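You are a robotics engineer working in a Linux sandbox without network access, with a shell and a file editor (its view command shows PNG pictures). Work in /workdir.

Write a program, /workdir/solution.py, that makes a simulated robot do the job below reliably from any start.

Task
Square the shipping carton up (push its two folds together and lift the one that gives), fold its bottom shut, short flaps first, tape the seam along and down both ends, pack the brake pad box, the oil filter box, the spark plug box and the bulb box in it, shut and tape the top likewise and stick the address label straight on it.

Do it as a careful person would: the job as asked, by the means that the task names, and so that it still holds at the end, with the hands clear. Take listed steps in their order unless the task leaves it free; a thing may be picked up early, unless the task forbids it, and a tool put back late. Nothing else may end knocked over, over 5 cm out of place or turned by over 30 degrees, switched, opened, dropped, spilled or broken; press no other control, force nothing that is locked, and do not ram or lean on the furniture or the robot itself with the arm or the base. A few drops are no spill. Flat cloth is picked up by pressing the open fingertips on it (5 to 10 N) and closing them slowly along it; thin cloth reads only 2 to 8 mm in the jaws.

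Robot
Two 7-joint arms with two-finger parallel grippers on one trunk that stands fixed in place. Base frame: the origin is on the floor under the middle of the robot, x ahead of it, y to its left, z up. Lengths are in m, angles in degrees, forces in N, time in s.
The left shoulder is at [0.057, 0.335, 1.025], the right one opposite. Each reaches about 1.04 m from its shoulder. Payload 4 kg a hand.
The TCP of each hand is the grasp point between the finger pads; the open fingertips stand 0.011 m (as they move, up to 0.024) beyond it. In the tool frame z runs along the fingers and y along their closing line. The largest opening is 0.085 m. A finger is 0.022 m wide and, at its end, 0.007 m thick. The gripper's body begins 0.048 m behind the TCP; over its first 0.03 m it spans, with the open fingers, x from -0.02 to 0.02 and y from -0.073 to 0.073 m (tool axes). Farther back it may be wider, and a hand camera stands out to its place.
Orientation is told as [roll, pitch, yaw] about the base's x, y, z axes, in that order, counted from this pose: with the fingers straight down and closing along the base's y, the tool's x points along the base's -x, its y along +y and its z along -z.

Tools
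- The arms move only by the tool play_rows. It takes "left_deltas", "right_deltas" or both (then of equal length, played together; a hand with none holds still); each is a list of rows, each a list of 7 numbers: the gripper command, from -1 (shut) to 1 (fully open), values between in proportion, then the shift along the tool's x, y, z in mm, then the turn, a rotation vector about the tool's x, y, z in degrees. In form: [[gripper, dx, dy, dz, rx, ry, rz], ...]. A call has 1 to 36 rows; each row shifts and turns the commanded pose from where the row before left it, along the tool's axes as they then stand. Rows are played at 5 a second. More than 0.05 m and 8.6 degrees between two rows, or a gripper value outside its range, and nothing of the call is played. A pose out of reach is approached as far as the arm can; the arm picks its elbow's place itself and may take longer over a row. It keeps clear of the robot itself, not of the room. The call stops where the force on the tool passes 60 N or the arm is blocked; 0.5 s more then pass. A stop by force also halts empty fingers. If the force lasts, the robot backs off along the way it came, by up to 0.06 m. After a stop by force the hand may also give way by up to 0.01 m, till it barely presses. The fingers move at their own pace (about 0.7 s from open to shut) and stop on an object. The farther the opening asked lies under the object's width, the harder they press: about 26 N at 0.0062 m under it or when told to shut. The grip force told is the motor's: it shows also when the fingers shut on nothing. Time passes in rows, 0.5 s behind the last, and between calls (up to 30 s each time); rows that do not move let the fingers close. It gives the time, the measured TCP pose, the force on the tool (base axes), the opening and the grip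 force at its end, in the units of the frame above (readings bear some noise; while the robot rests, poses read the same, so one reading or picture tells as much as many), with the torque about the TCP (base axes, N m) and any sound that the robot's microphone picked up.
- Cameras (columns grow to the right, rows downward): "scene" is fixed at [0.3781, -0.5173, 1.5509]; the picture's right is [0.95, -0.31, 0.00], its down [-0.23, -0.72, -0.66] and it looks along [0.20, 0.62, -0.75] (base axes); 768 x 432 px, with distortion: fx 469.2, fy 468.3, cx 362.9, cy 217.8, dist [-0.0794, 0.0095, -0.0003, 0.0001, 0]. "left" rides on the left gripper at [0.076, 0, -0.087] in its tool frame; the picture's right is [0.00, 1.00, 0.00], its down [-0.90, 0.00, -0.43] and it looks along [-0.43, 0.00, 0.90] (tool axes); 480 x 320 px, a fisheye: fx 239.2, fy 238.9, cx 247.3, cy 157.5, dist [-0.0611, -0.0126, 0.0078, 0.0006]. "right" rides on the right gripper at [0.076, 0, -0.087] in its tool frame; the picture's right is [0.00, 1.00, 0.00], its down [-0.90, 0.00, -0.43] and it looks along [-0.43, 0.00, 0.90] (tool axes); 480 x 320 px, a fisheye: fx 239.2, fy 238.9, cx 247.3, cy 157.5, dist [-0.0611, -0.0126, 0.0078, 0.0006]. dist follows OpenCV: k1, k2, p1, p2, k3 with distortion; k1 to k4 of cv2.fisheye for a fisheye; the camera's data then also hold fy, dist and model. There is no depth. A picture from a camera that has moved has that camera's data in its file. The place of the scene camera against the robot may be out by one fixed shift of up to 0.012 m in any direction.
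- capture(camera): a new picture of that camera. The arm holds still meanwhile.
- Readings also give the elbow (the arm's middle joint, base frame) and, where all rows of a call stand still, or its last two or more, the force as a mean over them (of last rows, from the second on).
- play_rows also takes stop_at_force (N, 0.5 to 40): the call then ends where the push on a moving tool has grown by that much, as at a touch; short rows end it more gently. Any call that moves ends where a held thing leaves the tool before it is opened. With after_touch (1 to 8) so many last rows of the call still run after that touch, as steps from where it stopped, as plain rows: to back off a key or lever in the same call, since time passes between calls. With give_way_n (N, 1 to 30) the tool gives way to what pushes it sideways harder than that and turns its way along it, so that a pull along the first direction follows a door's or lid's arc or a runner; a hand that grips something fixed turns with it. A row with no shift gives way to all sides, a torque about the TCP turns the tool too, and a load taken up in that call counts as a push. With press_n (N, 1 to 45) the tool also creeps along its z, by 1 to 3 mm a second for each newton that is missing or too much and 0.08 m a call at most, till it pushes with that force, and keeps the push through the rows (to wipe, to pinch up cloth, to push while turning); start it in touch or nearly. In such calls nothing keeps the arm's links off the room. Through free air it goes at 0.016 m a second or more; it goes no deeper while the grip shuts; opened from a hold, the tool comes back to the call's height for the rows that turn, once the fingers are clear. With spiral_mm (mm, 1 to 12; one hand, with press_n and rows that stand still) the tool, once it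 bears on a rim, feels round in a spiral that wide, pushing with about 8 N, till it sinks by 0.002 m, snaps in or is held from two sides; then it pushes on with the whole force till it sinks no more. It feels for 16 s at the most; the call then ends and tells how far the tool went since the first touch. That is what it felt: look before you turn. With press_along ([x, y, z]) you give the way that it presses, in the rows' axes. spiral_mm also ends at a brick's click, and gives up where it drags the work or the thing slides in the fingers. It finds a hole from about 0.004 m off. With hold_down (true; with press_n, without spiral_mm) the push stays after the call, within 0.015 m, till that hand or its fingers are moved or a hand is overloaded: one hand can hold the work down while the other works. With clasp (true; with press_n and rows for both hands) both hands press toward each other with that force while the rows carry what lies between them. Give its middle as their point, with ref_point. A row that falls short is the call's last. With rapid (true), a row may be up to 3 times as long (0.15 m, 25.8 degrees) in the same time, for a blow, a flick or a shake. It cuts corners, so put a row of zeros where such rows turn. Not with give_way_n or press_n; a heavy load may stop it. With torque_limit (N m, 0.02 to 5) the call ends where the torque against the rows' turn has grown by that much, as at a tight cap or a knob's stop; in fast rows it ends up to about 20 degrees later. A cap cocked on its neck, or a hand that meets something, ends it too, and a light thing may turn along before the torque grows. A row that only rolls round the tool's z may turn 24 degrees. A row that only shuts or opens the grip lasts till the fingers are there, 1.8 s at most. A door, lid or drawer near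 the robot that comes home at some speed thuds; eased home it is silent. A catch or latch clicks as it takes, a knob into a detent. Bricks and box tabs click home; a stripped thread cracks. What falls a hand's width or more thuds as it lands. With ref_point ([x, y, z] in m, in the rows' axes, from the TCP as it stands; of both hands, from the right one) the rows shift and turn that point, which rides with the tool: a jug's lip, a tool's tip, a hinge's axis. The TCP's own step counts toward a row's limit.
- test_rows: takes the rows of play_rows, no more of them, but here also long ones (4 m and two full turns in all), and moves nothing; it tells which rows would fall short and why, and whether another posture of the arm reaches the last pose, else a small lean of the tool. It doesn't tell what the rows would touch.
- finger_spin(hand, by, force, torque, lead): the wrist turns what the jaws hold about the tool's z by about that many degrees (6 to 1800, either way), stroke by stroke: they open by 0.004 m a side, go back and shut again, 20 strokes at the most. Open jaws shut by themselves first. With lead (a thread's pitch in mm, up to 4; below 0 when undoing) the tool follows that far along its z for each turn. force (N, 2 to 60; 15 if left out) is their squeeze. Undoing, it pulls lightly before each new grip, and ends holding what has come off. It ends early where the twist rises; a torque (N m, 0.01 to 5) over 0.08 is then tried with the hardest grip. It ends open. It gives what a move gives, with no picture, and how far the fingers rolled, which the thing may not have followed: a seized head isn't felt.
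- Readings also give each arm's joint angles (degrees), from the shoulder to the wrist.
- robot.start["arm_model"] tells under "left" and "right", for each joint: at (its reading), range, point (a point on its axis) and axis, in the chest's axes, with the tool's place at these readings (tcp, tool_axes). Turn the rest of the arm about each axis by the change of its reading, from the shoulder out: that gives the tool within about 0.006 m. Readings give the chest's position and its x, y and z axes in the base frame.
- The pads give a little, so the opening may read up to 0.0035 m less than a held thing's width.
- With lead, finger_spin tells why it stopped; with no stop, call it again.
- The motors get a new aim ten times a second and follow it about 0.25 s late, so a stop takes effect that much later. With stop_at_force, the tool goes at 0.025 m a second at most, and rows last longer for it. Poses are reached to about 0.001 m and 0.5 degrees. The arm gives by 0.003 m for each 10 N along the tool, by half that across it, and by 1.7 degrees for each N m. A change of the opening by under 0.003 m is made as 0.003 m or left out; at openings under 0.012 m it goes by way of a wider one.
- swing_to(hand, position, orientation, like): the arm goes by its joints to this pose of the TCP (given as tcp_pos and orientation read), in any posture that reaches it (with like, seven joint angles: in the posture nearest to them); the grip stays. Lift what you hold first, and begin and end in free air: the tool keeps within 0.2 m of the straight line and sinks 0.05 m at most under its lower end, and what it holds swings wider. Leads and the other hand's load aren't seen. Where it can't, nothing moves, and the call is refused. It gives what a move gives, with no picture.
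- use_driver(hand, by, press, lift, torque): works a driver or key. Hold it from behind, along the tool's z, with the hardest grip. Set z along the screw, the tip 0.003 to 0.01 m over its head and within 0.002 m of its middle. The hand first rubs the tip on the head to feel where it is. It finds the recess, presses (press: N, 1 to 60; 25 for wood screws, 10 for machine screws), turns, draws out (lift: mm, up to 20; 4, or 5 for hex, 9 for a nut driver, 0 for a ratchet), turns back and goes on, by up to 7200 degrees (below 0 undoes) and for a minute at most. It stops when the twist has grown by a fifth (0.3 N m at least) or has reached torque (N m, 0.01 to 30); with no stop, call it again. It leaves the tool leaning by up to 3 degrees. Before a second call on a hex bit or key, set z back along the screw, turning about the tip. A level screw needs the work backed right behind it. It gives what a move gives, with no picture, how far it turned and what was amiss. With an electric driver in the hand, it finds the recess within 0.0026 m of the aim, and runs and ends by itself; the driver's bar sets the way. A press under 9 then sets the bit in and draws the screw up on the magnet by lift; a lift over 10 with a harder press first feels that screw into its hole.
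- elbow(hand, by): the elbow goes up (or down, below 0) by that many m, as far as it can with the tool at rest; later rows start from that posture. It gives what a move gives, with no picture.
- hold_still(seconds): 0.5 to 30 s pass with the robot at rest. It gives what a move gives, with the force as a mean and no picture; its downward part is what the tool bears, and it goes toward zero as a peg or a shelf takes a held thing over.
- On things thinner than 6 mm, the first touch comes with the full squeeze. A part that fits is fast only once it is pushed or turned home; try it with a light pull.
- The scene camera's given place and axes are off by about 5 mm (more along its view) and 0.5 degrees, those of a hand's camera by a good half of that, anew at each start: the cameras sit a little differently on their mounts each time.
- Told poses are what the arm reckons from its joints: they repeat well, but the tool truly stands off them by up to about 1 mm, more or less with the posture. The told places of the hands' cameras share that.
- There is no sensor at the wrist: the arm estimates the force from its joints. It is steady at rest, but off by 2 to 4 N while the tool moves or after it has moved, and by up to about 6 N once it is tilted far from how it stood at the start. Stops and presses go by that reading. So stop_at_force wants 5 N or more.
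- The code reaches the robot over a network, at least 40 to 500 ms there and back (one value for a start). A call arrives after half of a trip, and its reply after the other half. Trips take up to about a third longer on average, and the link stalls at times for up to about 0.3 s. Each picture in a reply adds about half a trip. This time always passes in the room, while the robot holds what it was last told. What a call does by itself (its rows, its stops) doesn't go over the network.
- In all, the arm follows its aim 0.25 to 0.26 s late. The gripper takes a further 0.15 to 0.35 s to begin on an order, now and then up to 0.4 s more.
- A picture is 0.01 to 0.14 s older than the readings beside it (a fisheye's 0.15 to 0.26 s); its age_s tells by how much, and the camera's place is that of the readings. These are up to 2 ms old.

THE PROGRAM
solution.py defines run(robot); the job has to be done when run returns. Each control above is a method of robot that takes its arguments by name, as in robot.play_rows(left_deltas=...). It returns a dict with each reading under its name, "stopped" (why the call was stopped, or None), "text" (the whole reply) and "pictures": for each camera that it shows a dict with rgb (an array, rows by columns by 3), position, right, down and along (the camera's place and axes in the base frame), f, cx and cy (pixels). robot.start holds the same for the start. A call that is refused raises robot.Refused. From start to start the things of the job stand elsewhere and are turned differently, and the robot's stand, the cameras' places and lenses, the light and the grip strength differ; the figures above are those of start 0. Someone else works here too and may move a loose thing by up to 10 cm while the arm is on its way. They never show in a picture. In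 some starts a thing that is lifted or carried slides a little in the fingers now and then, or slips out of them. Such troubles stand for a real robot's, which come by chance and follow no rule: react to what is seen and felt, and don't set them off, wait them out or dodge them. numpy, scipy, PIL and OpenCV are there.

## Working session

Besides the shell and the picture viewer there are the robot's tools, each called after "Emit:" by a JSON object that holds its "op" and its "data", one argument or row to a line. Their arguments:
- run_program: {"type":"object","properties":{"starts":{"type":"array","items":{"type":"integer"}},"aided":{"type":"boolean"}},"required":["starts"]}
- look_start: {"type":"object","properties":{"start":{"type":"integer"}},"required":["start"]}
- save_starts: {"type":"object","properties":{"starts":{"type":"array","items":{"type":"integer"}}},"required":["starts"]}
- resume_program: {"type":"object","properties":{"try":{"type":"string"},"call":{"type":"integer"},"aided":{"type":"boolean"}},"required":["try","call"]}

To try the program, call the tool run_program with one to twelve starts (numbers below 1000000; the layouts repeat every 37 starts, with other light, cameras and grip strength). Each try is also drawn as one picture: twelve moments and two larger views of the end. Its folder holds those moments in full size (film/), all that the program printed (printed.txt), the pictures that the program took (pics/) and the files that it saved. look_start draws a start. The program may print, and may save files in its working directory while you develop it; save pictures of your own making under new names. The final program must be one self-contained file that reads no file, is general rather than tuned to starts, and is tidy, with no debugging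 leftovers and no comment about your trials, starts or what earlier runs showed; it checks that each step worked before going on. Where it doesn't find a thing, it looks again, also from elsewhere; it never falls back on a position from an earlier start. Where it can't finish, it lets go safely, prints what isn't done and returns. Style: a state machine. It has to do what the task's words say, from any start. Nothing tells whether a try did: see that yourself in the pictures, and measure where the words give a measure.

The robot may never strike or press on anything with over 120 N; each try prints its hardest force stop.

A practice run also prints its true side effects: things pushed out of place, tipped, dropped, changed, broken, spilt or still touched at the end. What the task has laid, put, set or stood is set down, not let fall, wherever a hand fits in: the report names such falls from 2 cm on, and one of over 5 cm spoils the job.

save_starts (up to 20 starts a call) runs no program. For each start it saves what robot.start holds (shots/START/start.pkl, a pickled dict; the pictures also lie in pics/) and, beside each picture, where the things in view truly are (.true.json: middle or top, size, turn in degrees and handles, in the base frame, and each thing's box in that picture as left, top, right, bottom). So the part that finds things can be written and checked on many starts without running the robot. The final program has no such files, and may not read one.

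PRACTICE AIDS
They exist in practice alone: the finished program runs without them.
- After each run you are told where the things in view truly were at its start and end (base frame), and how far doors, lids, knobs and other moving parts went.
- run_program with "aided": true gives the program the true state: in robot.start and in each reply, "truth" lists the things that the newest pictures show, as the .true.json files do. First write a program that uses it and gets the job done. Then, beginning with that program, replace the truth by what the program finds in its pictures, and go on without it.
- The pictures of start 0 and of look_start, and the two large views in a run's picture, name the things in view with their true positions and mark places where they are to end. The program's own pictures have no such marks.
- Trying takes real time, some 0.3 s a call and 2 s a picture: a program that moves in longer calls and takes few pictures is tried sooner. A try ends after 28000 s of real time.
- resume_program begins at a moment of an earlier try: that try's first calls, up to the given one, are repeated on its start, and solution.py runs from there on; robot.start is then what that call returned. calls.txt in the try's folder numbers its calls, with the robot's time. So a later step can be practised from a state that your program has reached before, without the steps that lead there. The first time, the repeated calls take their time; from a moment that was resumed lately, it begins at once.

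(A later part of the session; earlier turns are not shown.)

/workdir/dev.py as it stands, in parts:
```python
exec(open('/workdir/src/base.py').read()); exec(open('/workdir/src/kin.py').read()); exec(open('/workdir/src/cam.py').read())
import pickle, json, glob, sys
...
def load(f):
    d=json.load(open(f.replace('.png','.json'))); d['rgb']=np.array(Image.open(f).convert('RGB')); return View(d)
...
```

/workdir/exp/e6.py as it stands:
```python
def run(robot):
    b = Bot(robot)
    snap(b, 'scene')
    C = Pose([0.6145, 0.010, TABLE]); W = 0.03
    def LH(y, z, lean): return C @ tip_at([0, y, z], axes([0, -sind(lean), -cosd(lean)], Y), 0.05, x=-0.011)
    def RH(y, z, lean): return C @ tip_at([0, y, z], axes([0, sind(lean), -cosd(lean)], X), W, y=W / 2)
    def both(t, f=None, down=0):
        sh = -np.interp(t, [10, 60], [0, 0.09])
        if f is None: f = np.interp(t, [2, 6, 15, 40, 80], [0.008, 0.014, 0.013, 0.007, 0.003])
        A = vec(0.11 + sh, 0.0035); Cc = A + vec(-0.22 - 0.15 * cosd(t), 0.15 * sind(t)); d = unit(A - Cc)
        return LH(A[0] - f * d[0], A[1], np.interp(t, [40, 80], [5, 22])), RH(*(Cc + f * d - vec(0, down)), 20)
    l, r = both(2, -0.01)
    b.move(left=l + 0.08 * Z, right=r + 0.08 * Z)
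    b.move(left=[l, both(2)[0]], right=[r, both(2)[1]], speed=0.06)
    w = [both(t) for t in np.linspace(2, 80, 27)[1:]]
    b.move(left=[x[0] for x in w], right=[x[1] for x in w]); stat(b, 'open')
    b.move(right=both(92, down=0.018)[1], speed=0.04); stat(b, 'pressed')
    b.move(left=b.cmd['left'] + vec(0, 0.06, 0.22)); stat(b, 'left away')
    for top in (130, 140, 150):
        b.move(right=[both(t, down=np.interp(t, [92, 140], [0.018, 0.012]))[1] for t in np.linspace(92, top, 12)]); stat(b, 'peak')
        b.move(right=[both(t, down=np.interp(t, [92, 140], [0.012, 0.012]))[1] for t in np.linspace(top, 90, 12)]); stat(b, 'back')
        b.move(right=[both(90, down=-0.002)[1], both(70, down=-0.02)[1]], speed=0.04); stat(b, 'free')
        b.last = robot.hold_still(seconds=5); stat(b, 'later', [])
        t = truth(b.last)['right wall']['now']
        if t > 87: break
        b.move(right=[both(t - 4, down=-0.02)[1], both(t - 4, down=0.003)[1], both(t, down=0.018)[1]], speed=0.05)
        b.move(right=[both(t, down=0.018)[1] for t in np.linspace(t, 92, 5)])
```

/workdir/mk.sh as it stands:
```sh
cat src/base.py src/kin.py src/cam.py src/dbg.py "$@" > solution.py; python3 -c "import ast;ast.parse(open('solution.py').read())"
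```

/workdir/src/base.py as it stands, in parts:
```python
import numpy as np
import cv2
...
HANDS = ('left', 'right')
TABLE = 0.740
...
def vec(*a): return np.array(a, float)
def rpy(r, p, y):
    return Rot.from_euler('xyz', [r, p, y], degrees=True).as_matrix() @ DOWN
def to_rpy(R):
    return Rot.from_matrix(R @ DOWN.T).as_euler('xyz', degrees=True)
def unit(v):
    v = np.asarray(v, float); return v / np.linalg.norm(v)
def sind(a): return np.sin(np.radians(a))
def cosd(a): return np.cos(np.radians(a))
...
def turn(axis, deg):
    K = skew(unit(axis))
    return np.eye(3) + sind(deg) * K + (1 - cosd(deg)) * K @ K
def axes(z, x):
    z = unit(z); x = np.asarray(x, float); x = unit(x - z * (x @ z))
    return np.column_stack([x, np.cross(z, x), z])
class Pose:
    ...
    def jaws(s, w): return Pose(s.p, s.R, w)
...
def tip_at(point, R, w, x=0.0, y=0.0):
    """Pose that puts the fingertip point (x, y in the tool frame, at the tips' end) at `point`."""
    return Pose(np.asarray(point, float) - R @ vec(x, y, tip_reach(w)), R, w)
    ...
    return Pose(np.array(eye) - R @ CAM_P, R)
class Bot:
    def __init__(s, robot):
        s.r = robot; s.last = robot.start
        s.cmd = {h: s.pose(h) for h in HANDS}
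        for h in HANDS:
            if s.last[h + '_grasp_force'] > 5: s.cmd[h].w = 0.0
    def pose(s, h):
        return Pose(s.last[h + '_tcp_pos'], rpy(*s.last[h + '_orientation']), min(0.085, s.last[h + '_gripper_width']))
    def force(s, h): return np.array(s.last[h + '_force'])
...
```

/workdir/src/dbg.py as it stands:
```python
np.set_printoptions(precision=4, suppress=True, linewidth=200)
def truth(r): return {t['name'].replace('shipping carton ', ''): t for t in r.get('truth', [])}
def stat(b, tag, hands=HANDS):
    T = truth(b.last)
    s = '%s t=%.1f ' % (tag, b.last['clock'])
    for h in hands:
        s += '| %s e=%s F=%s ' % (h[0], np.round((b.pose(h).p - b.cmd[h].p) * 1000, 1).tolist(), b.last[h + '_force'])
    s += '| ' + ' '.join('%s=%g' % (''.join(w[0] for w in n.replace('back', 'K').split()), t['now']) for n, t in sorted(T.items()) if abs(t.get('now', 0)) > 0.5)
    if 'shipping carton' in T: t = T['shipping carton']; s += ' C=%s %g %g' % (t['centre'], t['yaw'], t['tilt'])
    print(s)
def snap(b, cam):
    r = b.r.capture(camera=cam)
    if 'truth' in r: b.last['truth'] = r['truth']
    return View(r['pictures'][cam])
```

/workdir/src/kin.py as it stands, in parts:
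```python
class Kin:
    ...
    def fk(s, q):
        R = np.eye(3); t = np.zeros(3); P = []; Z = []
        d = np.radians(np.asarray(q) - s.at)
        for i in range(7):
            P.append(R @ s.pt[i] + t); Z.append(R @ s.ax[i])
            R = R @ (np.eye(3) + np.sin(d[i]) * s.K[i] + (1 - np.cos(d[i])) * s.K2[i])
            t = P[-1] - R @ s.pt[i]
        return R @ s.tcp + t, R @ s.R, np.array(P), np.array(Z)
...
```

```bash
cd /workdir; python3 - <<'E'
s=open('/workdir/src/base.py').read()
i=s.index('class Bot:')
s=s[:i].replace("import numpy as np","import re\nimport numpy as np")+'''class Stopped(Exception): pass
class Bot:
    def __init__(s, robot):
        s.r = robot; s.last = robot.start; s.holding = set()
        s.cmd = {h: s.pose(h) for h in HANDS}
        for h in HANDS:
            if s.last[h + '_grasp_force'] > 15: s.cmd[h].w = 0.0
    def pose(s, h):
        return Pose(s.last[h + '_tcp_pos'], rpy(*s.last[h + '_orientation']), min(0.085, s.last[h + '_gripper_width']))
    def force(s, h): return np.array(s.last[h + '_force'])
    def joints(s, h): return np.array(s.last[h + '_joint angles'])
    def sync(s, h): s.cmd[h] = s.pose(h).jaws(s.cmd[h].w)
    def move(s, left=None, right=None, speed=0.2, spin=40, wait=0, **kw):
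        ways = {h: ([w] if isinstance(w, Pose) else list(w)) for h, w in zip(HANDS, (left, right)) if w is not None}
        n = max(len(w) for w in ways.values())
        path = {h: [s.cmd[h]] for h in ways}
        for i in range(n):
            legs = {h: (path[h][-1], w[min(i, len(w) - 1)]) for h, w in ways.items()}
            rv = {h: Rot.from_matrix(a.R.T @ b.R).as_rotvec() for h, (a, b) in legs.items()}
            m = max(1, *(int(np.ceil(max(np.linalg.norm(b.p - a.p) * 5 / speed, np.degrees(np.linalg.norm(rv[h])) * 5 / spin) - 1e-6)) for h, (a, b) in legs.items()))
            for h, (a, b) in legs.items():
                path[h] += [Pose(a.p + (b.p - a.p) * k / m, a.R @ Rot.from_rotvec(rv[h] * k / m).as_matrix(), a.w if b.w is None else b.w) for k in range(1, m + 1)]
        for p in path.values(): p += [p[-1]] * wait
        total = len(next(iter(path.values()))) - 1
        for i in range(0, total, 36):
            rows = {h + '_deltas': [[float(v) for v in (np.clip(b.w / 0.0425 - 1, -1, 1), *(a.R.T @ (b.p - a.p) * 1000), *Rot.from_matrix(a.R.T @ b.R).as_rotvec(degrees=True))]
                                    for a, b in zip(p[i:i + 36], p[i + 1:i + 37])] for h, p in path.items()}
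            s.last = s.r.play_rows(**rows, **kw)
            why = s.last['stopped']
            row = re.search(r'row (\\d+)', why or '')
            k = min(i + (int(row[1]) if row else 36), total)
            for h, p in path.items(): s.cmd[h] = p[k]
            tail = [l for l in s.last['text'].split('\\n') if not re.match(r'(left|right)[_ ]|clock|chest', l)]
            if tail: print('  !', s.last['clock'], tail)
            if why:
                rest = {h: path[h][k:] if h in path else s.cmd[h] for h in HANDS}
                for h in HANDS: s.sync(h)
                if 'left the tool' in why and not any(h + ' hand' in why for h in s.holding):
                    return s.move(**rest, speed=speed, spin=spin, **kw)
                if 'stop_at_force' in kw: return False
                raise Stopped(why + str([(s.joints(h).tolist(), s.last[h + '_elbow']) for h in HANDS]))
            if 'press_n' in kw or 'give_way_n' in kw:
                for h in path: s.sync(h)
        return True
    def swing(s, h, pose, like):
        s.last = s.r.swing_to(hand=h, position=pose.p.tolist(), orientation=to_rpy(pose.R).tolist(), like=[float(q) for q in like])
        s.cmd[h] = pose.jaws(s.cmd[h].w)
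'''
open('/workdir/src/base.py','w').write(s)
s=open('/workdir/exp/e6.py').read()
i=s.index("    b.move(right=both(92")
s=s[:i]+'''    b.move(right=both(90, 0.002, down=0.012)[1], speed=0.04); stat(b, 'pressed')
    b.move(left=[b.cmd['left'] + vec(0, 0.02, 0.01), b.cmd['left'] + vec(0, 0.08, 0.24)]); stat(b, 'left away')
    for hold in (3, 5, 10):
        b.move(right=[both(t, 0.002, down=np.interp(t, [92, 133], [0.012, 0.008]))[1] for t in np.linspace(90, 131, 12)]); stat(b, 'peak')
        b.last = robot.hold_still(seconds=hold)
        b.move(right=[both(t, 0.0, down=np.interp(t, [85, 133], [-0.004, 0.008]))[1] for t in np.linspace(131, 85, 12)]); stat(b, 'back')
        b.move(right=[both(75, down=-0.015)[1], both(70, down=-0.03)[1]], speed=0.04); stat(b, 'free')
        t = truth(b.last)['right wall']['now']
        if t > 87: break
        b.move(right=[both(t - 4, down=-0.02)[1], both(t - 4, down=0.003)[1], both(t, down=0.012)[1]], speed=0.05)
        b.move(right=[both(t, down=0.012)[1] for t in np.linspace(t, 90, 5)])
'''
open('/workdir/exp/e6.py','w').write(s)
E
sh mk.sh exp/e6.py
```

```text
(no output)
```

Emit:
{"op": "resume_program", "data": {
  "try": "runs/006_start5",
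  "call": 2,
  "aided": true
}}

```text
start 5: the program ran to its end; ended at 93 s after 25 calls; force stops 0; side effects: none; picture: runs/021_start5/film.png
truly, at the start (base frame, m): shipping carton middle [0.615, 0.01, 0.742], turned -90.0 degrees; brake pad box middle [0.491, 0.229, 0.755], turned 143.0 degrees; shipping carton inside top [0.572, 0.01, 0.818], turned -90.0 degrees; oil filter box middle [0.52, 0.335, 0.764], turned -102.0 degrees; spark plug box middle [0.605, 0.215, 0.753], turned -90.0 degrees; bulb box middle [0.61, 0.335, 0.759], turned -81.0 degrees; address label middle [0.762, 0.255, 0.815], turned -90.0 degrees; shipping carton back bottom flap middle [0.528, -0.14, 0.751], turned to 0.0 degrees (shut 90.0, open 0.0); shipping carton right bottom flap middle [0.532, -0.175, 0.744], turned to -0.0 degrees (shut 90.0, open 0.0); shipping carton front bottom flap middle [0.528, 0.01, 0.742], turned to 0.0 degrees (shut 90.0, open 0.0); shipping carton left bottom flap middle [0.532, 0.045, 0.748], turned to 0.0 degrees (shut 90.0, open 0.0); shipping carton back wall middle [0.614, -0.14, 0.751], turned to 178.0 degrees (shut 90.0, open 0.0); shipping carton right wall middle [0.614, -0.175, 0.744], turned to 2.0 degrees (shut 90.0, open 0.0); shipping carton left wall middle [0.615, 0.045, 0.748], turned to 2.0 degrees (shut 90.0, open 0.0); label feeder middle [0.765, 0.255, 0.777], turned -90.0 degrees; shipping carton back top flap middle [0.701, -0.14, 0.751], turned to 0.0 degrees (shut 90.0, open 0.0)
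truly, at the end (base frame, m): shipping carton middle [0.615, -0.003, 0.742], turned -90.0 degrees; brake pad box middle [0.491, 0.229, 0.755], turned 143.0 degrees; shipping carton inside top [0.573, -0.003, 0.818], turned -90.0 degrees; oil filter box middle [0.52, 0.335, 0.764], turned -102.0 degrees; spark plug box middle [0.605, 0.215, 0.753], turned -90.0 degrees; bulb box middle [0.61, 0.335, 0.759], turned -81.0 degrees; address label middle [0.762, 0.255, 0.815], turned -90.0 degrees; shipping carton back wall middle [0.615, -0.137, 0.813], turned to 153.4 degrees (shut 90.0, open 0.0); shipping carton right wall middle [0.615, -0.181, 0.776], turned to 26.6 degrees (shut 90.0, open 0.0); shipping carton back bottom flap middle [0.529, -0.137, 0.813], turned to 0.0 degrees (shut 90.0, open 0.0); shipping carton back top flap middle [0.701, -0.137, 0.813], turned to 0.0 degrees (shut 90.0, open 0.0); shipping carton right bottom flap middle [0.533, -0.181, 0.776], turned to -0.0 degrees (shut 90.0, open 0.0); shipping carton right top flap middle [0.698, -0.181, 0.776], turned to -0.0 degrees (shut 90.0, open 0.0); shipping carton left wall middle [0.615, 0.041, 0.779], turned to 26.6 degrees (shut 90.0, open 0.0); shipping carton left bottom flap middle [0.532, 0.04, 0.779], turned to 0.0 degrees (shut 90.0, open 0.0); shipping carton left top flap middle [0.697, 0.041, 0.779], turned to 0.0 degrees (shut 90.0, open 0.0)
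truly, parts that move: shipping carton back bottom flap turns from 90 (shut) to 0 (open) degrees: 0 at the start, 0 to 0 on the way, 0 at the end; shipping carton right bottom flap turns from 90 (shut) to 0 (open) degrees: -0 at the start, -0 to -0 on the way, -0 at the end; shipping carton front bottom flap turns from 90 (shut) to 0 (open) degrees: 0 at the start, 0 to 0 on the way, 0 at the end; shipping carton left bottom flap turns from 90 (shut) to 0 (open) degrees: 0 at the start, 0 to 0 on the way, 0 at the end; shipping carton back wall turns from 90 (shut) to 0 (open) degrees: 178 at the start, 86.5 to 178 on the way, 153.4 at the end; shipping carton right wall turns from 90 (shut) to 0 (open) degrees: 2 at the start, 2 to 93.5 on the way, 26.6 at the end; shipping carton left wall turns from 90 (shut) to 0 (open) degrees: 2 at the start, 2 to 93.5 on the way, 26.6 at the end; shipping carton back top flap turns from 90 (shut) to 0 (open) degrees: 0 at the start, 0 to 0 on the way, 0 at the end
open t=28.6 | l e=[2.8, 4.2, 5.3] F=[-2.8, 7.0, 9.0] | r e=[0.1, -1.1, 1.8] F=[1.1, -2.1, 2.5] | Kw=98 lw=82 rw=82 C=[0.616, -0.08, 0.745] -90 2
pressed t=30.8 | l e=[2.6, 4.9, 5.5] F=[-1.7, 8.1, 7.6] | r e=[0.4, -5.5, 7.5] F=[-2.5, -7.9, 11.1] | Kw=86.5 lw=93.5 rw=93.5 C=[0.616, -0.08, 0.746] -90 2
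  ! 32.4 ['stopped in row 3 (right hand): the held thing left the tool; the commanded pose is now the measured one']
left away t=34.2 | l e=[-1.2, 0.3, -0.0] F=[-0.4, 1.4, 0.2] | r e=[0.1, -0.3, 0.3] F=[0.6, -0.3, 0.5] | Kw=142.4 lw=37.6 rw=37.6 C=[0.615, -0.009, 0.742] -90 0
peak t=37.3 | l e=[-1.1, 0.0, -0.4] F=[-0.5, 1.6, 0.0] | r e=[-0.3, -0.3, -0.9] F=[1.5, -1.5, -0.3] | Kw=142.4 lw=37.6 rw=37.6 C=[0.615, -0.009, 0.742] -90 0
back t=44.0 | l e=[-1.1, 0.0, -0.4] F=[-0.8, 1.3, 0.1] | r e=[-0.4, -0.2, 0.3] F=[0.0, 0.4, 0.6] | Kw=142.4 lw=37.6 rw=37.6 C=[0.615, -0.009, 0.742] -90 0
free t=45.9 | l e=[-1.1, 0.0, -0.5] F=[-0.6, 1.2, -0.1] | r e=[-0.2, -0.4, 0.6] F=[0.7, 0.0, -1.4] | Kw=142.4 lw=37.6 rw=37.6 C=[0.615, -0.009, 0.742] -90 0
peak t=53.6 | l e=[-1.1, 0.0, -0.4] F=[-0.7, 1.2, -0.1] | r e=[0.9, 0.4, 0.1] F=[0.1, 0.2, -0.1] | Kw=146.1 lw=33.9 rw=33.9 C=[0.615, -0.007, 0.742] -90 0
back t=62.5 | l e=[-1.1, 0.0, -0.4] F=[-0.7, 1.2, -0.2] | r e=[0.1, 0.2, 0.3] F=[0.1, -0.3, -0.9] | Kw=146.1 lw=33.9 rw=33.9 C=[0.615, -0.007, 0.742] -90 0
free t=64.4 | l e=[-1.1, 0.0, -0.4] F=[-0.7, 1.0, -0.1] | r e=[0.2, -0.4, 0.2] F=[0.1, 0.7, 0.2] | Kw=146.1 lw=33.9 rw=33.9 C=[0.615, -0.007, 0.742] -90 0
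peak t=72.2 | l e=[-1.1, 0.0, -0.4] F=[-0.4, 1.5, 0.1] | r e=[0.8, 0.5, -0.4] F=[0.3, -1.4, -0.3] | Kw=149.7 lw=30.3 rw=30.3 C=[0.615, -0.005, 0.742] -90 0
back t=85.9 | l e=[-1.1, 0.0, -0.4] F=[-0.5, 1.4, 0.0] | r e=[-0.4, 0.5, -0.2] F=[-0.2, 0.5, -0.1] | Kw=149.7 lw=30.3 rw=30.3 C=[0.615, -0.005, 0.742] -90 0
free t=87.7 | l e=[-1.1, 0.0, -0.4] F=[-0.6, 1.4, 0.1] | r e=[0.1, -0.5, 0.2] F=[-0.9, -0.7, -0.3] | Kw=149.7 lw=30.3 rw=30.3 C=[0.615, -0.005, 0.742] -90 0
```

```bash
cd /workdir; cat > exp/e6.py <<'E'
def run(robot):
    b = Bot(robot)
    snap(b, 'scene')
    C = Pose([0.6145, 0.010, TABLE]); W = 0.03; S = 0.09
    def LH(y, z, lean): return C @ tip_at([0, y, z], axes([0, -sind(lean), -cosd(lean)], Y), 0.05, x=-0.011)
    def RH(y, z, w=W, side=1): return C @ tip_at([0, y, z], axes([0, sind(20), -cosd(20)], X), w, y=side * w / 2)
    def both(t, f=None):
        sh = -np.interp(t, [10, 60], [0, S])
        if f is None: f = np.interp(t, [2, 6, 15, 40, 80], [0.008, 0.014, 0.013, 0.007, 0.002])
        A = vec(0.11 + sh, 0.0035); Cc = A + vec(-0.22 - 0.15 * cosd(t), 0.15 * sind(t)); d = unit(A - Cc)
        lean = np.interp(t, [40, 90], [5, 33])
        return LH(A[0] - f * d[0] + 0.0035 * sind(t), 0.0016 + 0.022 * sind(lean), lean), RH(*(Cc + f * d - vec(0.0035 * sind(t), np.interp(t, [50, 85], [0, 0.005]))))
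    def roof(t, dip): return RH(-0.11 - S - 0.15 * cosd(t) + 0.026, 0.007 + 0.15 * sind(t) - dip, 0.06, -1)
    l, r = both(2, -0.01)
    b.move(left=l + 0.08 * Z, right=r + 0.08 * Z)
    b.move(left=[l, both(2)[0]], right=[r, both(2)[1]], speed=0.06)
    w = [both(t) for t in np.linspace(2, 94, 30)[1:]]
    b.move(left=[x[0] for x in w], right=[x[1] for x in w]); stat(b, 'open')
    b.move(right=RH(-0.11 - S - 0.15 * cosd(95) + 0.026, 0.157 - 0.011, W, -1), speed=0.04); stat(b, 'pressed')
    b.move(right=[RH(-0.11 - S - 0.15 * cosd(96) + 0.026, 0.157 - 0.011, w, -1) for w in np.linspace(W, 0.06, 7)]); stat(b, 'widened')
    b.move(left=[b.cmd['left'] + vec(0, 0.02, 0.02), b.cmd['left'] + vec(0, 0.10, 0.24)]); stat(b, 'left away')
    b.move(right=[roof(t, np.interp(t, [100, 130], [0.011, 0.004])) for t in np.linspace(96, 131, 12)]); stat(b, 'peak')
    b.last = robot.hold_still(seconds=10)
    b.move(right=[roof(t, np.interp(t, [90, 130], [0.004, 0.004])) for t in np.linspace(131, 90, 12)]); stat(b, 'back')
    b.move(right=[roof(85, -0.008), roof(80, -0.05)], speed=0.04); stat(b, 'free')
    print([(b.joints(h).tolist(), b.last[h + '_elbow']) for h in HANDS])
E
sh mk.sh exp/e6.py
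```

```text
(no output)
```

Emit:
{"op": "resume_program", "data": {
  "try": "runs/006_start5",
  "call": 2,
  "aided": true
}}

```text
start 5: the program ran to its end; ended at 54 s after 11 calls; force stops 0; side effects: none; picture: runs/022_start5/film.png
truly, at the start (base frame, m): shipping carton middle [0.615, 0.01, 0.742], turned -90.0 degrees; brake pad box middle [0.491, 0.229, 0.755], turned 143.0 degrees; shipping carton inside top [0.572, 0.01, 0.818], turned -90.0 degrees; oil filter box middle [0.52, 0.335, 0.764], turned -102.0 degrees; spark plug box middle [0.605, 0.215, 0.753], turned -90.0 degrees; bulb box middle [0.61, 0.335, 0.759], turned -81.0 degrees; address label middle [0.762, 0.255, 0.815], turned -90.0 degrees; shipping carton back bottom flap middle [0.528, -0.14, 0.751], turned to 0.0 degrees (shut 90.0, open 0.0); shipping carton right bottom flap middle [0.532, -0.175, 0.744], turned to -0.0 degrees (shut 90.0, open 0.0); shipping carton front bottom flap middle [0.528, 0.01, 0.742], turned to 0.0 degrees (shut 90.0, open 0.0); shipping carton left bottom flap middle [0.532, 0.045, 0.748], turned to 0.0 degrees (shut 90.0, open 0.0); shipping carton back wall middle [0.614, -0.14, 0.751], turned to 178.0 degrees (shut 90.0, open 0.0); shipping carton right wall middle [0.614, -0.175, 0.744], turned to 2.0 degrees (shut 90.0, open 0.0); shipping carton left wall middle [0.615, 0.045, 0.748], turned to 2.0 degrees (shut 90.0, open 0.0); label feeder middle [0.765, 0.255, 0.777], turned -90.0 degrees; shipping carton back top flap middle [0.701, -0.14, 0.751], turned to 0.0 degrees (shut 90.0, open 0.0)
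truly, at the end (base frame, m): shipping carton middle [0.615, -0.081, 0.742], turned -90.0 degrees; brake pad box middle [0.491, 0.229, 0.755], turned 143.0 degrees; shipping carton inside top [0.573, -0.081, 0.818], turned -90.0 degrees; oil filter box middle [0.52, 0.335, 0.764], turned -102.0 degrees; spark plug box middle [0.605, 0.215, 0.753], turned -90.0 degrees; bulb box middle [0.61, 0.335, 0.759], turned -81.0 degrees; address label middle [0.762, 0.255, 0.815], turned -90.0 degrees; shipping carton right wall middle [0.616, -0.194, 0.819], turned to 88.8 degrees (shut 90.0, open 0.0); shipping carton back wall middle [0.615, -0.084, 0.895], turned to 91.2 degrees (shut 90.0, open 0.0); shipping carton right bottom flap middle [0.533, -0.195, 0.818], turned to 0.0 degrees (shut 90.0, open 0.0); shipping carton right top flap middle [0.698, -0.194, 0.818], turned to 0.0 degrees (shut 90.0, open 0.0); shipping carton back bottom flap middle [0.529, -0.085, 0.895], turned to 0.0 degrees (shut 90.0, open 0.0); shipping carton back top flap middle [0.702, -0.084, 0.895], turned to 0.0 degrees (shut 90.0, open 0.0); shipping carton left wall middle [0.615, 0.029, 0.819], turned to 88.8 degrees (shut 90.0, open 0.0); shipping carton left top flap middle [0.697, 0.03, 0.819], turned to -0.0 degrees (shut 90.0, open 0.0); shipping carton left bottom flap middle [0.532, 0.029, 0.819], turned to -0.0 degrees (shut 90.0, open 0.0)
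truly, parts that move: shipping carton back bottom flap turns from 90 (shut) to 0 (open) degrees: 0 at the start, 0 to 0 on the way, 0 at the end; shipping carton right bottom flap turns from 90 (shut) to 0 (open) degrees: -0 at the start, -0 to -0 on the way, 0 at the end; shipping carton front bottom flap turns from 90 (shut) to 0 (open) degrees: 0 at the start, 0 to 0 on the way, 0 at the end; shipping carton left bottom flap turns from 90 (shut) to 0 (open) degrees: 0 at the start, 0 to 0 on the way, -0 at the end; shipping carton back wall turns from 90 (shut) to 0 (open) degrees: 178 at the start, 47.2 to 178 on the way, 91.2 at the end; shipping carton right wall turns from 90 (shut) to 0 (open) degrees: 2 at the start, 2 to 132.8 on the way, 88.8 at the end; shipping carton left wall turns from 90 (shut) to 0 (open) degrees: 2 at the start, 2 to 132.8 on the way, 88.8 at the end; shipping carton back top flap turns from 90 (shut) to 0 (open) degrees: 0 at the start, 0 to 0 on the way, 0 at the end
open t=29.2 | l e=[0.9, 0.3, 0.7] F=[-0.6, 2.1, -1.6] | r e=[0.6, -1.2, 4.0] F=[2.0, -2.2, 3.3] | Kw=82.8 lw=97.2 rw=97.2 C=[0.615, -0.08, 0.748] -90 3
pressed t=30.4 | l e=[0.6, 0.7, -0.2] F=[-0.8, 2.0, -2.9] | r e=[0.5, 2.2, 9.1] F=[-2.1, 1.1, 12.2] | Kw=78.7 lw=101.3 rw=101.3 C=[0.615, -0.08, 0.747] -90 3
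widened t=32.4 | l e=[0.7, 0.4, 0.3] F=[-0.8, 1.4, -2.4] | r e=[0.4, 1.7, 8.1] F=[-1.2, 1.2, 12.0] | Kw=77.5 lw=102.5 rw=102.5 C=[0.615, -0.08, 0.747] -90 3
left away t=35.2 | l e=[0.0, 0.4, -0.6] F=[0.3, 0.8, 0.3] | r e=[0.7, 1.9, 6.9] F=[-0.4, 1.0, 10.2] | Kw=80 lw=100 rw=100 C=[0.615, -0.081, 0.742] -90 0
peak t=38.2 | l e=[0.1, 0.5, -0.6] F=[0.0, 1.1, 0.5] | r e=[-0.6, -0.1, 0.2] F=[-0.3, -0.1, 2.6] | Kw=47.2 lw=132.8 rw=132.8 C=[0.615, -0.081, 0.742] -90 0
back t=52.0 | l e=[0.1, 0.6, -0.6] F=[0.4, 0.7, 0.5] | r e=[-0.4, -1.0, 2.8] F=[0.0, 0.1, 4.2] | Kw=88.3 lw=91.7 rw=91.7 C=[0.615, -0.081, 0.742] -90 0
free t=54.4 | l e=[0.2, 0.5, -0.7] F=[0.5, 0.8, 0.6] | r e=[-0.2, 0.0, 0.4] F=[0.2, -0.4, -1.0] | Kw=91.2 lw=88.8 rw=88.8 C=[0.615, -0.081, 0.742] -90 0
[([7.5, 37.3, 12.8, 71.2, -42.1, 77.8, -76.0], [0.3139, 0.3021, 1.3589]), ([-0.7, 38.3, -1.0, 72.5, -20.5, 70.4, 7.1], [0.3208, -0.3382, 1.355])]
```

```bash
cd /workdir; tail -1 runs/022_start5/calls.txt; cat >> src/dbg.py <<'E'
def arms(b): print([(np.round(b.joints(h)).astype(int).tolist(), np.round(b.last[h + '_elbow'], 2).tolist()) for h in HANDS])
E
cat > exp/e7.py <<'E'
def clasp(K, side, spot, m, tilt, gap, w=0.06):
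    R = axes(-side * cosd(tilt) * Y - sind(tilt) * m, m)
    return K @ tip_at(spot + side * (0.1135 + gap) * Y + np.sign(tilt) * 0.011 * m, R, w, x=np.sign(tilt) * 0.011)
def run(robot):
    b = Bot(robot)
    snap(b, 'scene')
    def K(f, x, y, lift=0): return Pose([x, y, TABLE + 0.0785 * abs(sind(f)) + 0.1245 * abs(cosd(f)) + lift], turn(Y, f))
    m = turn(Y, -90) @ unit([-1, 0, 1]); spot = vec(-0.025, 0, 0)
    def go(Ks, gap, dz=0, **kw): b.move(**{h: [clasp(k, s, spot, m, 20, gap) + dz * Z for k in Ks] for h, s in zip(HANDS, (1, -1))}, **kw)
    K0 = K(90, 0.615, -0.082)
    go([K0], 0.03, 0.13); arms(b)
    go([K0], 0.015); arms(b)
    go([K0], -0.005, speed=0.03); stat(b, 'clasp')
    go([K(f, np.interp(f, [90, 180], [0.615, 0.58]), -0.082, 0.008) for f in np.linspace(90, 180, 16)]); stat(b, 'turned'); arms(b)
    K1 = K(180, 0.58, -0.082)
    go([K1], -0.005, speed=0.02); stat(b, 'down')
    go([K1], 0.03, speed=0.05); stat(b, 'free')
    snap(b, 'scene')
E
sh mk.sh exp/e7.py
```

```text
13 54.4 s play_rows
```

Emit:
{"op": "resume_program", "data": {
  "try": "runs/022_start5",
  "call": 13,
  "aided": true
}}

```text
start 5: the program crashed; ended at 63 s after 4 calls; force stops 0; side effects: pk carton right is still touched; pk carton left is still touched; picture: runs/023_start5/film.png
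truly, at the start (base frame, m): shipping carton middle [0.615, 0.01, 0.742], turned -90.0 degrees; brake pad box middle [0.491, 0.229, 0.755], turned 143.0 degrees; shipping carton inside top [0.572, 0.01, 0.818], turned -90.0 degrees; oil filter box middle [0.52, 0.335, 0.764], turned -102.0 degrees; spark plug box middle [0.605, 0.215, 0.753], turned -90.0 degrees; bulb box middle [0.61, 0.335, 0.759], turned -81.0 degrees; address label middle [0.762, 0.255, 0.815], turned -90.0 degrees; shipping carton back bottom flap middle [0.528, -0.14, 0.751], turned to 0.0 degrees (shut 90.0, open 0.0); shipping carton right bottom flap middle [0.532, -0.175, 0.744], turned to -0.0 degrees (shut 90.0, open 0.0); shipping carton front bottom flap middle [0.528, 0.01, 0.742], turned to 0.0 degrees (shut 90.0, open 0.0); shipping carton left bottom flap middle [0.532, 0.045, 0.748], turned to 0.0 degrees (shut 90.0, open 0.0); shipping carton back wall middle [0.614, -0.14, 0.751], turned to 178.0 degrees (shut 90.0, open 0.0); shipping carton right wall middle [0.614, -0.175, 0.744], turned to 2.0 degrees (shut 90.0, open 0.0); shipping carton left wall middle [0.615, 0.045, 0.748], turned to 2.0 degrees (shut 90.0, open 0.0); label feeder middle [0.765, 0.255, 0.777], turned -90.0 degrees; shipping carton back top flap middle [0.701, -0.14, 0.751], turned to 0.0 degrees (shut 90.0, open 0.0)
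truly, at the end (base frame, m): shipping carton middle [0.617, -0.081, 0.742], turned -90.0 degrees; brake pad box middle [0.491, 0.229, 0.755], turned 143.0 degrees; shipping carton inside top [0.574, -0.081, 0.818], turned -90.0 degrees; oil filter box middle [0.52, 0.335, 0.764], turned -102.0 degrees; spark plug box middle [0.605, 0.215, 0.753], turned -90.0 degrees; bulb box middle [0.61, 0.335, 0.759], turned -81.0 degrees; address label middle [0.762, 0.255, 0.815], turned -90.0 degrees; shipping carton left wall middle [0.616, 0.03, 0.819], turned to 89.3 degrees (shut 90.0, open 0.0); shipping carton right wall middle [0.617, -0.193, 0.819], turned to 89.3 degrees (shut 90.0, open 0.0); shipping carton right bottom flap middle [0.535, -0.194, 0.818], turned to 0.0 degrees (shut 90.0, open 0.0); shipping carton left bottom flap middle [0.533, 0.03, 0.819], turned to -0.0 degrees (shut 90.0, open 0.0); shipping carton left top flap middle [0.698, 0.031, 0.819], turned to -0.0 degrees (shut 90.0, open 0.0); shipping carton right top flap middle [0.7, -0.193, 0.818], turned to 0.0 degrees (shut 90.0, open 0.0); shipping carton back wall middle [0.617, -0.082, 0.895], turned to 90.7 degrees (shut 90.0, open 0.0); shipping carton back bottom flap middle [0.53, -0.083, 0.895], turned to 0.0 degrees (shut 90.0, open 0.0); shipping carton back top flap middle [0.703, -0.082, 0.895], turned to 0.0 degrees (shut 90.0, open 0.0)
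truly, parts that move: shipping carton back bottom flap turns from 90 (shut) to 0 (open) degrees: 0 at the start, 0 to 0 on the way, 0 at the end; shipping carton right bottom flap turns from 90 (shut) to 0 (open) degrees: -0 at the start, -0 to -0 on the way, 0 at the end; shipping carton front bottom flap turns from 90 (shut) to 0 (open) degrees: 0 at the start, 0 to 0 on the way, 0 at the end; shipping carton left bottom flap turns from 90 (shut) to 0 (open) degrees: 0 at the start, 0 to 0 on the way, -0 at the end; shipping carton back wall turns from 90 (shut) to 0 (open) degrees: 178 at the start, 47.2 to 178 on the way, 90.7 at the end; shipping carton right wall turns from 90 (shut) to 0 (open) degrees: 2 at the start, 2 to 132.8 on the way, 89.3 at the end; shipping carton left wall turns from 90 (shut) to 0 (open) degrees: 2 at the start, 2 to 132.8 on the way, 89.3 at the end; shipping carton back top flap turns from 90 (shut) to 0 (open) degrees: 0 at the start, 0 to 0 on the way, 0 at the end
[([1, 46, 10, 101, -93, 79, -168], [0.36, 0.33, 1.31]), ([-56, 71, -66, 90, -22, 49, 155], [0.27, -0.66, 1.17])]
[([2, 62, 8, 99, -99, 79, -154], [0.43, 0.32, 1.22]), ([-55, 88, -66, 89, -8, 41, 157], [0.29, -0.68, 1.05])]
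clasp t=62.7 | l e=[0.3, 5.5, 0.8] F=[1.5, 7.1, -0.5] | r e=[1.5, -4.9, -0.6] F=[2.2, -6.1, -0.1] | Kw=90.7 lw=89.3 rw=89.3 C=[0.617, -0.081, 0.742] -90 0
Traceback (most recent call last):
  File "solution.py", line 191, in run
    go([K(f, np.interp(f, [90, 180], [0.615, 0.58]), -0.082, 0.008) for f in np.linspace(90, 180, 16)]); stat(b, 'turned'); arms(b)
    ~~^^^^^^^^^^^^^^^^^^^^^^^^^^^^^^^^^^^^^^^^^^^^^^^^^^^^^^^^^^^^^^^^^^^^^^^^^^^^^^^^^^^^^^^^^^^^^^^^^
TypeError: run.<locals>.go() missing 1 required positional argument: 'gap'
```

```bash
cd /workdir; python3 - <<'E'
s=open('/workdir/exp/e7.py').read()
s=s.replace("np.linspace(90, 180, 16)])","np.linspace(90, 180, 16)], -0.005)").replace("unit([-1, 0, 1])","unit([-0.4, 0, 1])")
open('/workdir/exp/e7.py','w').write(s)
E
sh mk.sh exp/e7.py; cat > t.py <<'E'
exec(open('dev.py').read())
st=pickle.load(open('shots/5/start.pkl','rb'))
for h in HANDS:
    K=Kin(st,h); p,R,P,A=K.fk([0,40,0,75,0,65,0]); print(h,p,to_rpy(R)); print(np.round(A,1).tolist(), K.lo,K.hi)
E
python3 t.py
```

```text
left [0.6155 0.3286 0.9048] [ -0.0031  -0.0038 179.9855]
[[0.0, 0.0, -1.0], [0.0, 1.0, 0.0], [0.6, -0.0, 0.8], [0.0, 1.0, 0.0], [0.9, -0.0, -0.4], [0.0, 1.0, 0.0], [-0.0, 0.0, -1.0]] [-175. -126. -175.    2. -175. -117. -175.] [175. 126. 175. 145. 175. 117. 175.]
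right [ 0.6152 -0.329   0.9048] [  0.001   -0.003  179.9755]
[[0.0, 0.0, 1.0], [0.0, 1.0, 0.0], [-0.6, 0.0, -0.8], [0.0, 1.0, 0.0], [-0.9, 0.0, 0.4], [0.0, 1.0, -0.0], [0.0, 0.0, 1.0]] [-175. -126. -175.    2. -175. -117. -175.] [175. 126. 175. 145. 175. 117. 175.]
```

Emit:
{"op": "resume_program", "data": {
  "try": "runs/022_start5",
  "call": 13,
  "aided": true
}}

```text
start 5: the program ran to its end; ended at 66 s after 8 calls; force stops 0; side effects: none; picture: runs/024_start5/film.png
truly, at the start (base frame, m): shipping carton middle [0.615, 0.01, 0.742], turned -90.0 degrees; brake pad box middle [0.491, 0.229, 0.755], turned 143.0 degrees; shipping carton inside top [0.572, 0.01, 0.818], turned -90.0 degrees; oil filter box middle [0.52, 0.335, 0.764], turned -102.0 degrees; spark plug box middle [0.605, 0.215, 0.753], turned -90.0 degrees; bulb box middle [0.61, 0.335, 0.759], turned -81.0 degrees; address label middle [0.762, 0.255, 0.815], turned -90.0 degrees; shipping carton back bottom flap middle [0.528, -0.14, 0.751], turned to 0.0 degrees (shut 90.0, open 0.0); shipping carton right bottom flap middle [0.532, -0.175, 0.744], turned to -0.0 degrees (shut 90.0, open 0.0); shipping carton front bottom flap middle [0.528, 0.01, 0.742], turned to 0.0 degrees (shut 90.0, open 0.0); shipping carton left bottom flap middle [0.532, 0.045, 0.748], turned to 0.0 degrees (shut 90.0, open 0.0); shipping carton back wall middle [0.614, -0.14, 0.751], turned to 178.0 degrees (shut 90.0, open 0.0); shipping carton right wall middle [0.614, -0.175, 0.744], turned to 2.0 degrees (shut 90.0, open 0.0); shipping carton left wall middle [0.615, 0.045, 0.748], turned to 2.0 degrees (shut 90.0, open 0.0); label feeder middle [0.765, 0.255, 0.777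], turned -90.0 degrees; shipping carton back top flap middle [0.701, -0.14, 0.751], turned to 0.0 degrees (shut 90.0, open 0.0)
truly, at the end (base frame, m): shipping carton middle [0.618, -0.06, 0.742], turned -92.0 degrees; brake pad box middle [0.491, 0.229, 0.755], turned 143.0 degrees; oil filter box middle [0.52, 0.335, 0.764], turned -102.0 degrees; spark plug box middle [0.605, 0.215, 0.753], turned -90.0 degrees; bulb box middle [0.61, 0.335, 0.759], turned -81.0 degrees; address label middle [0.762, 0.255, 0.815], turned -90.0 degrees; shipping carton right wall middle [0.614, -0.181, 0.818], turned to 83.1 degrees (shut 90.0, open 0.0); shipping carton left wall middle [0.621, 0.042, 0.818], turned to 83.1 degrees (shut 90.0, open 0.0); shipping carton left top flap middle [0.703, 0.04, 0.818], turned to 0.0 degrees (shut 90.0, open 0.0); shipping carton right bottom flap middle [0.532, -0.178, 0.818], turned to 1.4 degrees (shut 90.0, open 0.0); shipping carton right top flap middle [0.696, -0.184, 0.818], turned to 0.0 degrees (shut 90.0, open 0.0); shipping carton left bottom flap middle [0.539, 0.045, 0.818], turned to -0.0 degrees (shut 90.0, open 0.0); shipping carton back wall middle [0.617, -0.078, 0.894], turned to 96.9 degrees (shut 90.0, open 0.0); shipping carton back top flap middle [0.703, -0.081, 0.894], turned to 0.0 degrees (shut 90.0, open 0.0); shipping carton back bottom flap middle [0.531, -0.075, 0.894], turned to 0.0 degrees (shut 90.0, open 0.0); red tape gun middle [0.64, -0.395, 0.769], turned 0.0 degrees
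truly, parts that move: shipping carton back bottom flap turns from 90 (shut) to 0 (open) degrees: 0 at the start, 0 to 0 on the way, 0 at the end; shipping carton right bottom flap turns from 90 (shut) to 0 (open) degrees: -0 at the start, -0 to 1.4 on the way, 1.4 at the end; shipping carton front bottom flap turns from 90 (shut) to 0 (open) degrees: 0 at the start, 0 to 0 on the way, 0 at the end; shipping carton left bottom flap turns from 90 (shut) to 0 (open) degrees: 0 at the start, 0 to 0 on the way, -0 at the end; shipping carton back wall turns from 90 (shut) to 0 (open) degrees: 178 at the start, 91.2 to 178 on the way, 96.9 at the end; shipping carton right wall turns from 90 (shut) to 0 (open) degrees: 2 at the start, 2 to 88.8 on the way, 83.1 at the end; shipping carton left wall turns from 90 (shut) to 0 (open) degrees: 2 at the start, 2 to 88.8 on the way, 83.1 at the end; shipping carton back top flap turns from 90 (shut) to 0 (open) degrees: 0 at the start, 0 to 0 on the way, 0 at the end
[([14, 55, 39, 78, -89, 106, -175], [0.4, 0.25, 1.26]), ([-45, 51, -42, 91, -41, 53, 123], [0.28, -0.56, 1.29])]
[([10, 70, 31, 63, -92, 99, -175], [0.45, 0.27, 1.16]), ([-47, 64, -42, 100, -42, 41, 140], [0.31, -0.61, 1.21])]
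clasp t=62.9 | l e=[48.0, 15.6, 14.9] F=[2.2, 0.8, -0.2] | r e=[-28.5, -4.9, -5.0] F=[1.7, -1.6, -0.8] | Kw=96.7 lw=83.3 rbf=1.4 rw=83.3 C=[0.618, -0.064, 0.742] -91 0
turned t=63.9 | l e=[43.0, 15.1, 0.9] F=[1.3, 0.1, -0.5] | r e=[-21.1, -4.0, -9.8] F=[0.5, 0.9, -1.8] | Kw=96.8 lw=83.2 rbf=1.4 rw=83.2 C=[0.618, -0.06, 0.742] -92 0
[([13, 68, 32, 67, -92, 98, -175], [0.44, 0.25, 1.18]), ([-42, 61, -40, 97, -42, 44, 130], [0.33, -0.58, 1.23])]
down t=65.0 | l e=[45.5, 13.7, 11.6] F=[0.9, 0.5, 0.0] | r e=[-13.7, -5.2, -4.9] F=[0.4, 0.6, -0.7] | Kw=96.9 lw=83.1 rbf=1.4 rw=83.1 C=[0.618, -0.06, 0.742] -92 0
free t=66.0 | l e=[48.4, -14.2, 14.5] F=[0.8, -0.1, 0.0] | r e=[-17.8, 12.8, -2.7] F=[2.0, 0.8, -1.2] | Kw=96.9 lw=83.1 rbf=1.4 rw=83.1 C=[0.618, -0.06, 0.742] -92 0
```

```bash
cd /workdir; python3 - <<'E'
s=open('/workdir/src/base.py').read()
s=s.replace("r'(left|right)[_ ]|clock|chest'","r'(left|right)(_| joints allow)|clock|chest'")
open('/workdir/src/base.py','w').write(s)
E
cat > exp/e7.py <<'E'
def clasp(K, side, spot, m, tilt, gap, w=0.05):
    R = axes(-side * cosd(tilt) * Y - sind(tilt) * m, m)
    return K @ tip_at(spot + side * (0.1135 + gap) * Y + np.sign(tilt) * 0.011 * m, R, w, x=np.sign(tilt) * 0.011)
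def run(robot):
    b = Bot(robot)
    snap(b, 'scene')
    def K(f, x, y, lift=0): return Pose([x, y, TABLE + 0.0785 * abs(sind(f)) + 0.1245 * abs(cosd(f)) + lift], turn(Y, f)), np.interp(f, [90, 180], [20, 3])
    m = turn(Y, -90 + 20) @ Z; spot = vec(-0.005, 0, -0.01)
    def go(Ks, gap, dz=0, **kw): b.move(**{h: [clasp(k, s, spot, m, t, gap) + dz * Z for k, t in Ks] for h, s in zip(HANDS, (1, -1))}, **kw)
    K0 = K(90, 0.615, -0.082)
    go([K0], 0.03, 0.13); arms(b)
    go([K0], 0.015); arms(b)
    go([K0], -0.005, speed=0.03); stat(b, 'clasp')
    go([K(f, np.interp(f, [90, 180], [0.615, 0.57]), -0.082, 0.008) for f in np.linspace(90, 180, 16)], -0.005); stat(b, 'turned'); arms(b)
    K1 = K(180, 0.57, -0.082)
    go([K1], -0.005, speed=0.02); stat(b, 'down')
    go([K1], 0.03, speed=0.05); stat(b, 'free')
    snap(b, 'scene')
E
sh mk.sh exp/e7.py
```

```text
(no output)
```

Emit:
{"op": "resume_program", "data": {
  "try": "runs/022_start5",
  "call": 13,
  "aided": true
}}

```text
start 5: the program crashed; ended at 59 s after 2 calls; force stops 0; side effects: none; picture: runs/025_start5/film.png
truly, at the start (base frame, m): shipping carton middle [0.615, 0.01, 0.742], turned -90.0 degrees; brake pad box middle [0.491, 0.229, 0.755], turned 143.0 degrees; shipping carton inside top [0.572, 0.01, 0.818], turned -90.0 degrees; oil filter box middle [0.52, 0.335, 0.764], turned -102.0 degrees; spark plug box middle [0.605, 0.215, 0.753], turned -90.0 degrees; bulb box middle [0.61, 0.335, 0.759], turned -81.0 degrees; address label middle [0.762, 0.255, 0.815], turned -90.0 degrees; shipping carton back bottom flap middle [0.528, -0.14, 0.751], turned to 0.0 degrees (shut 90.0, open 0.0); shipping carton right bottom flap middle [0.532, -0.175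, 0.744], turned to -0.0 degrees (shut 90.0, open 0.0); shipping carton front bottom flap middle [0.528, 0.01, 0.742], turned to 0.0 degrees (shut 90.0, open 0.0); shipping carton left bottom flap middle [0.532, 0.045, 0.748], turned to 0.0 degrees (shut 90.0, open 0.0); shipping carton back wall middle [0.614, -0.14, 0.751], turned to 178.0 degrees (shut 90.0, open 0.0); shipping carton right wall middle [0.614, -0.175, 0.744], turned to 2.0 degrees (shut 90.0, open 0.0); shipping carton left wall middle [0.615, 0.045, 0.748], turned to 2.0 degrees (shut 90.0, open 0.0); label feeder middle [0.765, 0.255, 0.777], turned -90.0 degrees; shipping carton back top flap middle [0.701, -0.14, 0.751], turned to 0.0 degrees (shut 90.0, open 0.0)
truly, at the end (base frame, m): shipping carton middle [0.615, -0.081, 0.742], turned -90.0 degrees; brake pad box middle [0.491, 0.229, 0.755], turned 143.0 degrees; oil filter box middle [0.52, 0.335, 0.764], turned -102.0 degrees; spark plug box middle [0.605, 0.215, 0.753], turned -90.0 degrees; bulb box middle [0.61, 0.335, 0.759], turned -81.0 degrees; address label middle [0.762, 0.255, 0.815], turned -90.0 degrees; shipping carton right wall middle [0.616, -0.194, 0.819], turned to 88.8 degrees (shut 90.0, open 0.0); shipping carton right bottom flap middle [0.533, -0.195, 0.818], turned to 0.0 degrees (shut 90.0, open 0.0); shipping carton back wall middle [0.615, -0.084, 0.895], turned to 91.2 degrees (shut 90.0, open 0.0); shipping carton left wall middle [0.615, 0.029, 0.819], turned to 88.8 degrees (shut 90.0, open 0.0); shipping carton right top flap middle [0.698, -0.194, 0.818], turned to 0.0 degrees (shut 90.0, open 0.0); shipping carton left bottom flap middle [0.532, 0.029, 0.819], turned to -0.0 degrees (shut 90.0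, open 0.0); shipping carton back bottom flap middle [0.529, -0.085, 0.895], turned to 0.0 degrees (shut 90.0, open 0.0); shipping carton left top flap middle [0.697, 0.03, 0.819], turned to -0.0 degrees (shut 90.0, open 0.0); shipping carton back top flap middle [0.702, -0.084, 0.895], turned to 0.0 degrees (shut 90.0, open 0.0); red tape gun middle [0.64, -0.395, 0.769], turned 0.0 degrees
truly, parts that move: shipping carton back bottom flap turns from 90 (shut) to 0 (open) degrees: 0 at the start, 0 to 0 on the way, 0 at the end; shipping carton right bottom flap turns from 90 (shut) to 0 (open) degrees: -0 at the start, -0 to -0 on the way, 0 at the end; shipping carton front bottom flap turns from 90 (shut) to 0 (open) degrees: 0 at the start, 0 to 0 on the way, 0 at the end; shipping carton left bottom flap turns from 90 (shut) to 0 (open) degrees: 0 at the start, 0 to 0 on the way, -0 at the end; shipping carton back wall turns from 90 (shut) to 0 (open) degrees: 178 at the start, 91.2 to 178 on the way, 91.2 at the end; shipping carton right wall turns from 90 (shut) to 0 (open) degrees: 2 at the start, 2 to 88.8 on the way, 88.8 at the end; shipping carton left wall turns from 90 (shut) to 0 (open) degrees: 2 at the start, 2 to 88.8 on the way, 88.8 at the end; shipping carton back top flap turns from 90 (shut) to 0 (open) degrees: 0 at the start, 0 to 0 on the way, 0 at the end
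  ! 59.3 ['the left upper arm leant on something, up to 97 N', 'hardest press of base, trunk or arm so far: 92 N', 'stops so far: 1', 'stopped in row 19 (left hand): the arm was blocked; the commanded pose is now the measured one']
Traceback (most recent call last):
  File "solution.py", line 188, in run
    go([K0], 0.03, 0.13); arms(b)
    ~~^^^^^^^^^^^^^^^^^^
  File "solution.py", line 186, in go
    def go(Ks, gap, dz=0, **kw): b.move(**{h: [clasp(k, s, spot, m, t, gap) + dz * Z for k, t in Ks] for h, s in zip(HANDS, (1, -1))}, **kw)
                                 ~~~~~~^^^^^^^^^^^^^^^^^^^^^^^^^^^^^^^^^^^^^^^^^^^^^^^^^^^^^^^^^^^^^^^^^^^^^^^^^^^^^^^^^^^^^^^^^^^^^^^^^^^^^
  File "solution.py", line 91, in move
    raise Stopped(why + str([(s.joints(h).tolist(), s.last[h + '_elbow']) for h in HANDS]))
<run_path>.Stopped: stopped in row 19 (left hand): the arm was blocked; the commanded pose is now the measured one[([-18.5, 49.9, -23.6, 85.5, -58.7, 64.6, 83.2], [0.3619, 0.437, 1.2979]), ([-33.6, 55.9, -29.3, 73.4, -37.8, 76.9, 88.8], [0.3457, -0.527, 1.2632])]
```

```bash
cd /workdir; cat > t.py <<'E'
exec(open('dev.py').read()); exec(open('exp/e7.py').read())
st=pickle.load(open('shots/5/start.pkl','rb'))
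K=Kin(st,'left')
for q in ([-18.5, 49.9, -23.6, 85.5, -58.7, 64.6, 83.2],[7.5, 37.3, 12.8, 71.2, -42.1, 77.8, -76.0],[2, 62, 8, 99, -99, 79, -154]):
    p,R,P,A=K.fk(q); print(p,'x',R[:,0],'z',R[:,2],P[5])
m = turn(Y, -90 + 20) @ Z
print(m, clasp(Pose([0,0,0],turn(Y,90)),1,vec(0,0,0),m,20,0).R)
E
python3 t.py; grep -n "def run" solution.py; cat runs/025_start5/calls.txt | tail -4
```

```text
[0.6078 0.0892 0.982 ] x [ 0.6867 -0.2431  0.6851] z [ 0.0394 -0.9286 -0.3689] [0.5955 0.3766 1.0962]
[0.6152 0.1528 1.004 ] x [-0.0021  0.8363 -0.5483] z [ 0.0055 -0.5483 -0.8363] [0.6135 0.3226 1.2627]
[0.6084 0.0649 0.8497] x [-0.6639 -0.3427  0.6647] z [ 0.2368 -0.9394 -0.2478] [0.5349 0.3556 0.9264]
[-0.9397  0.      0.342 ] [[ 0.3214 -0.9397 -0.117 ]
 [-0.342  -0.     -0.9397]
 [ 0.883   0.342  -0.3214]]
181:def run(robot):
12 52.0 s play_rows
13 54.4 s play_rows
14 54.5 s capture
15 59.3 s play_rows
```

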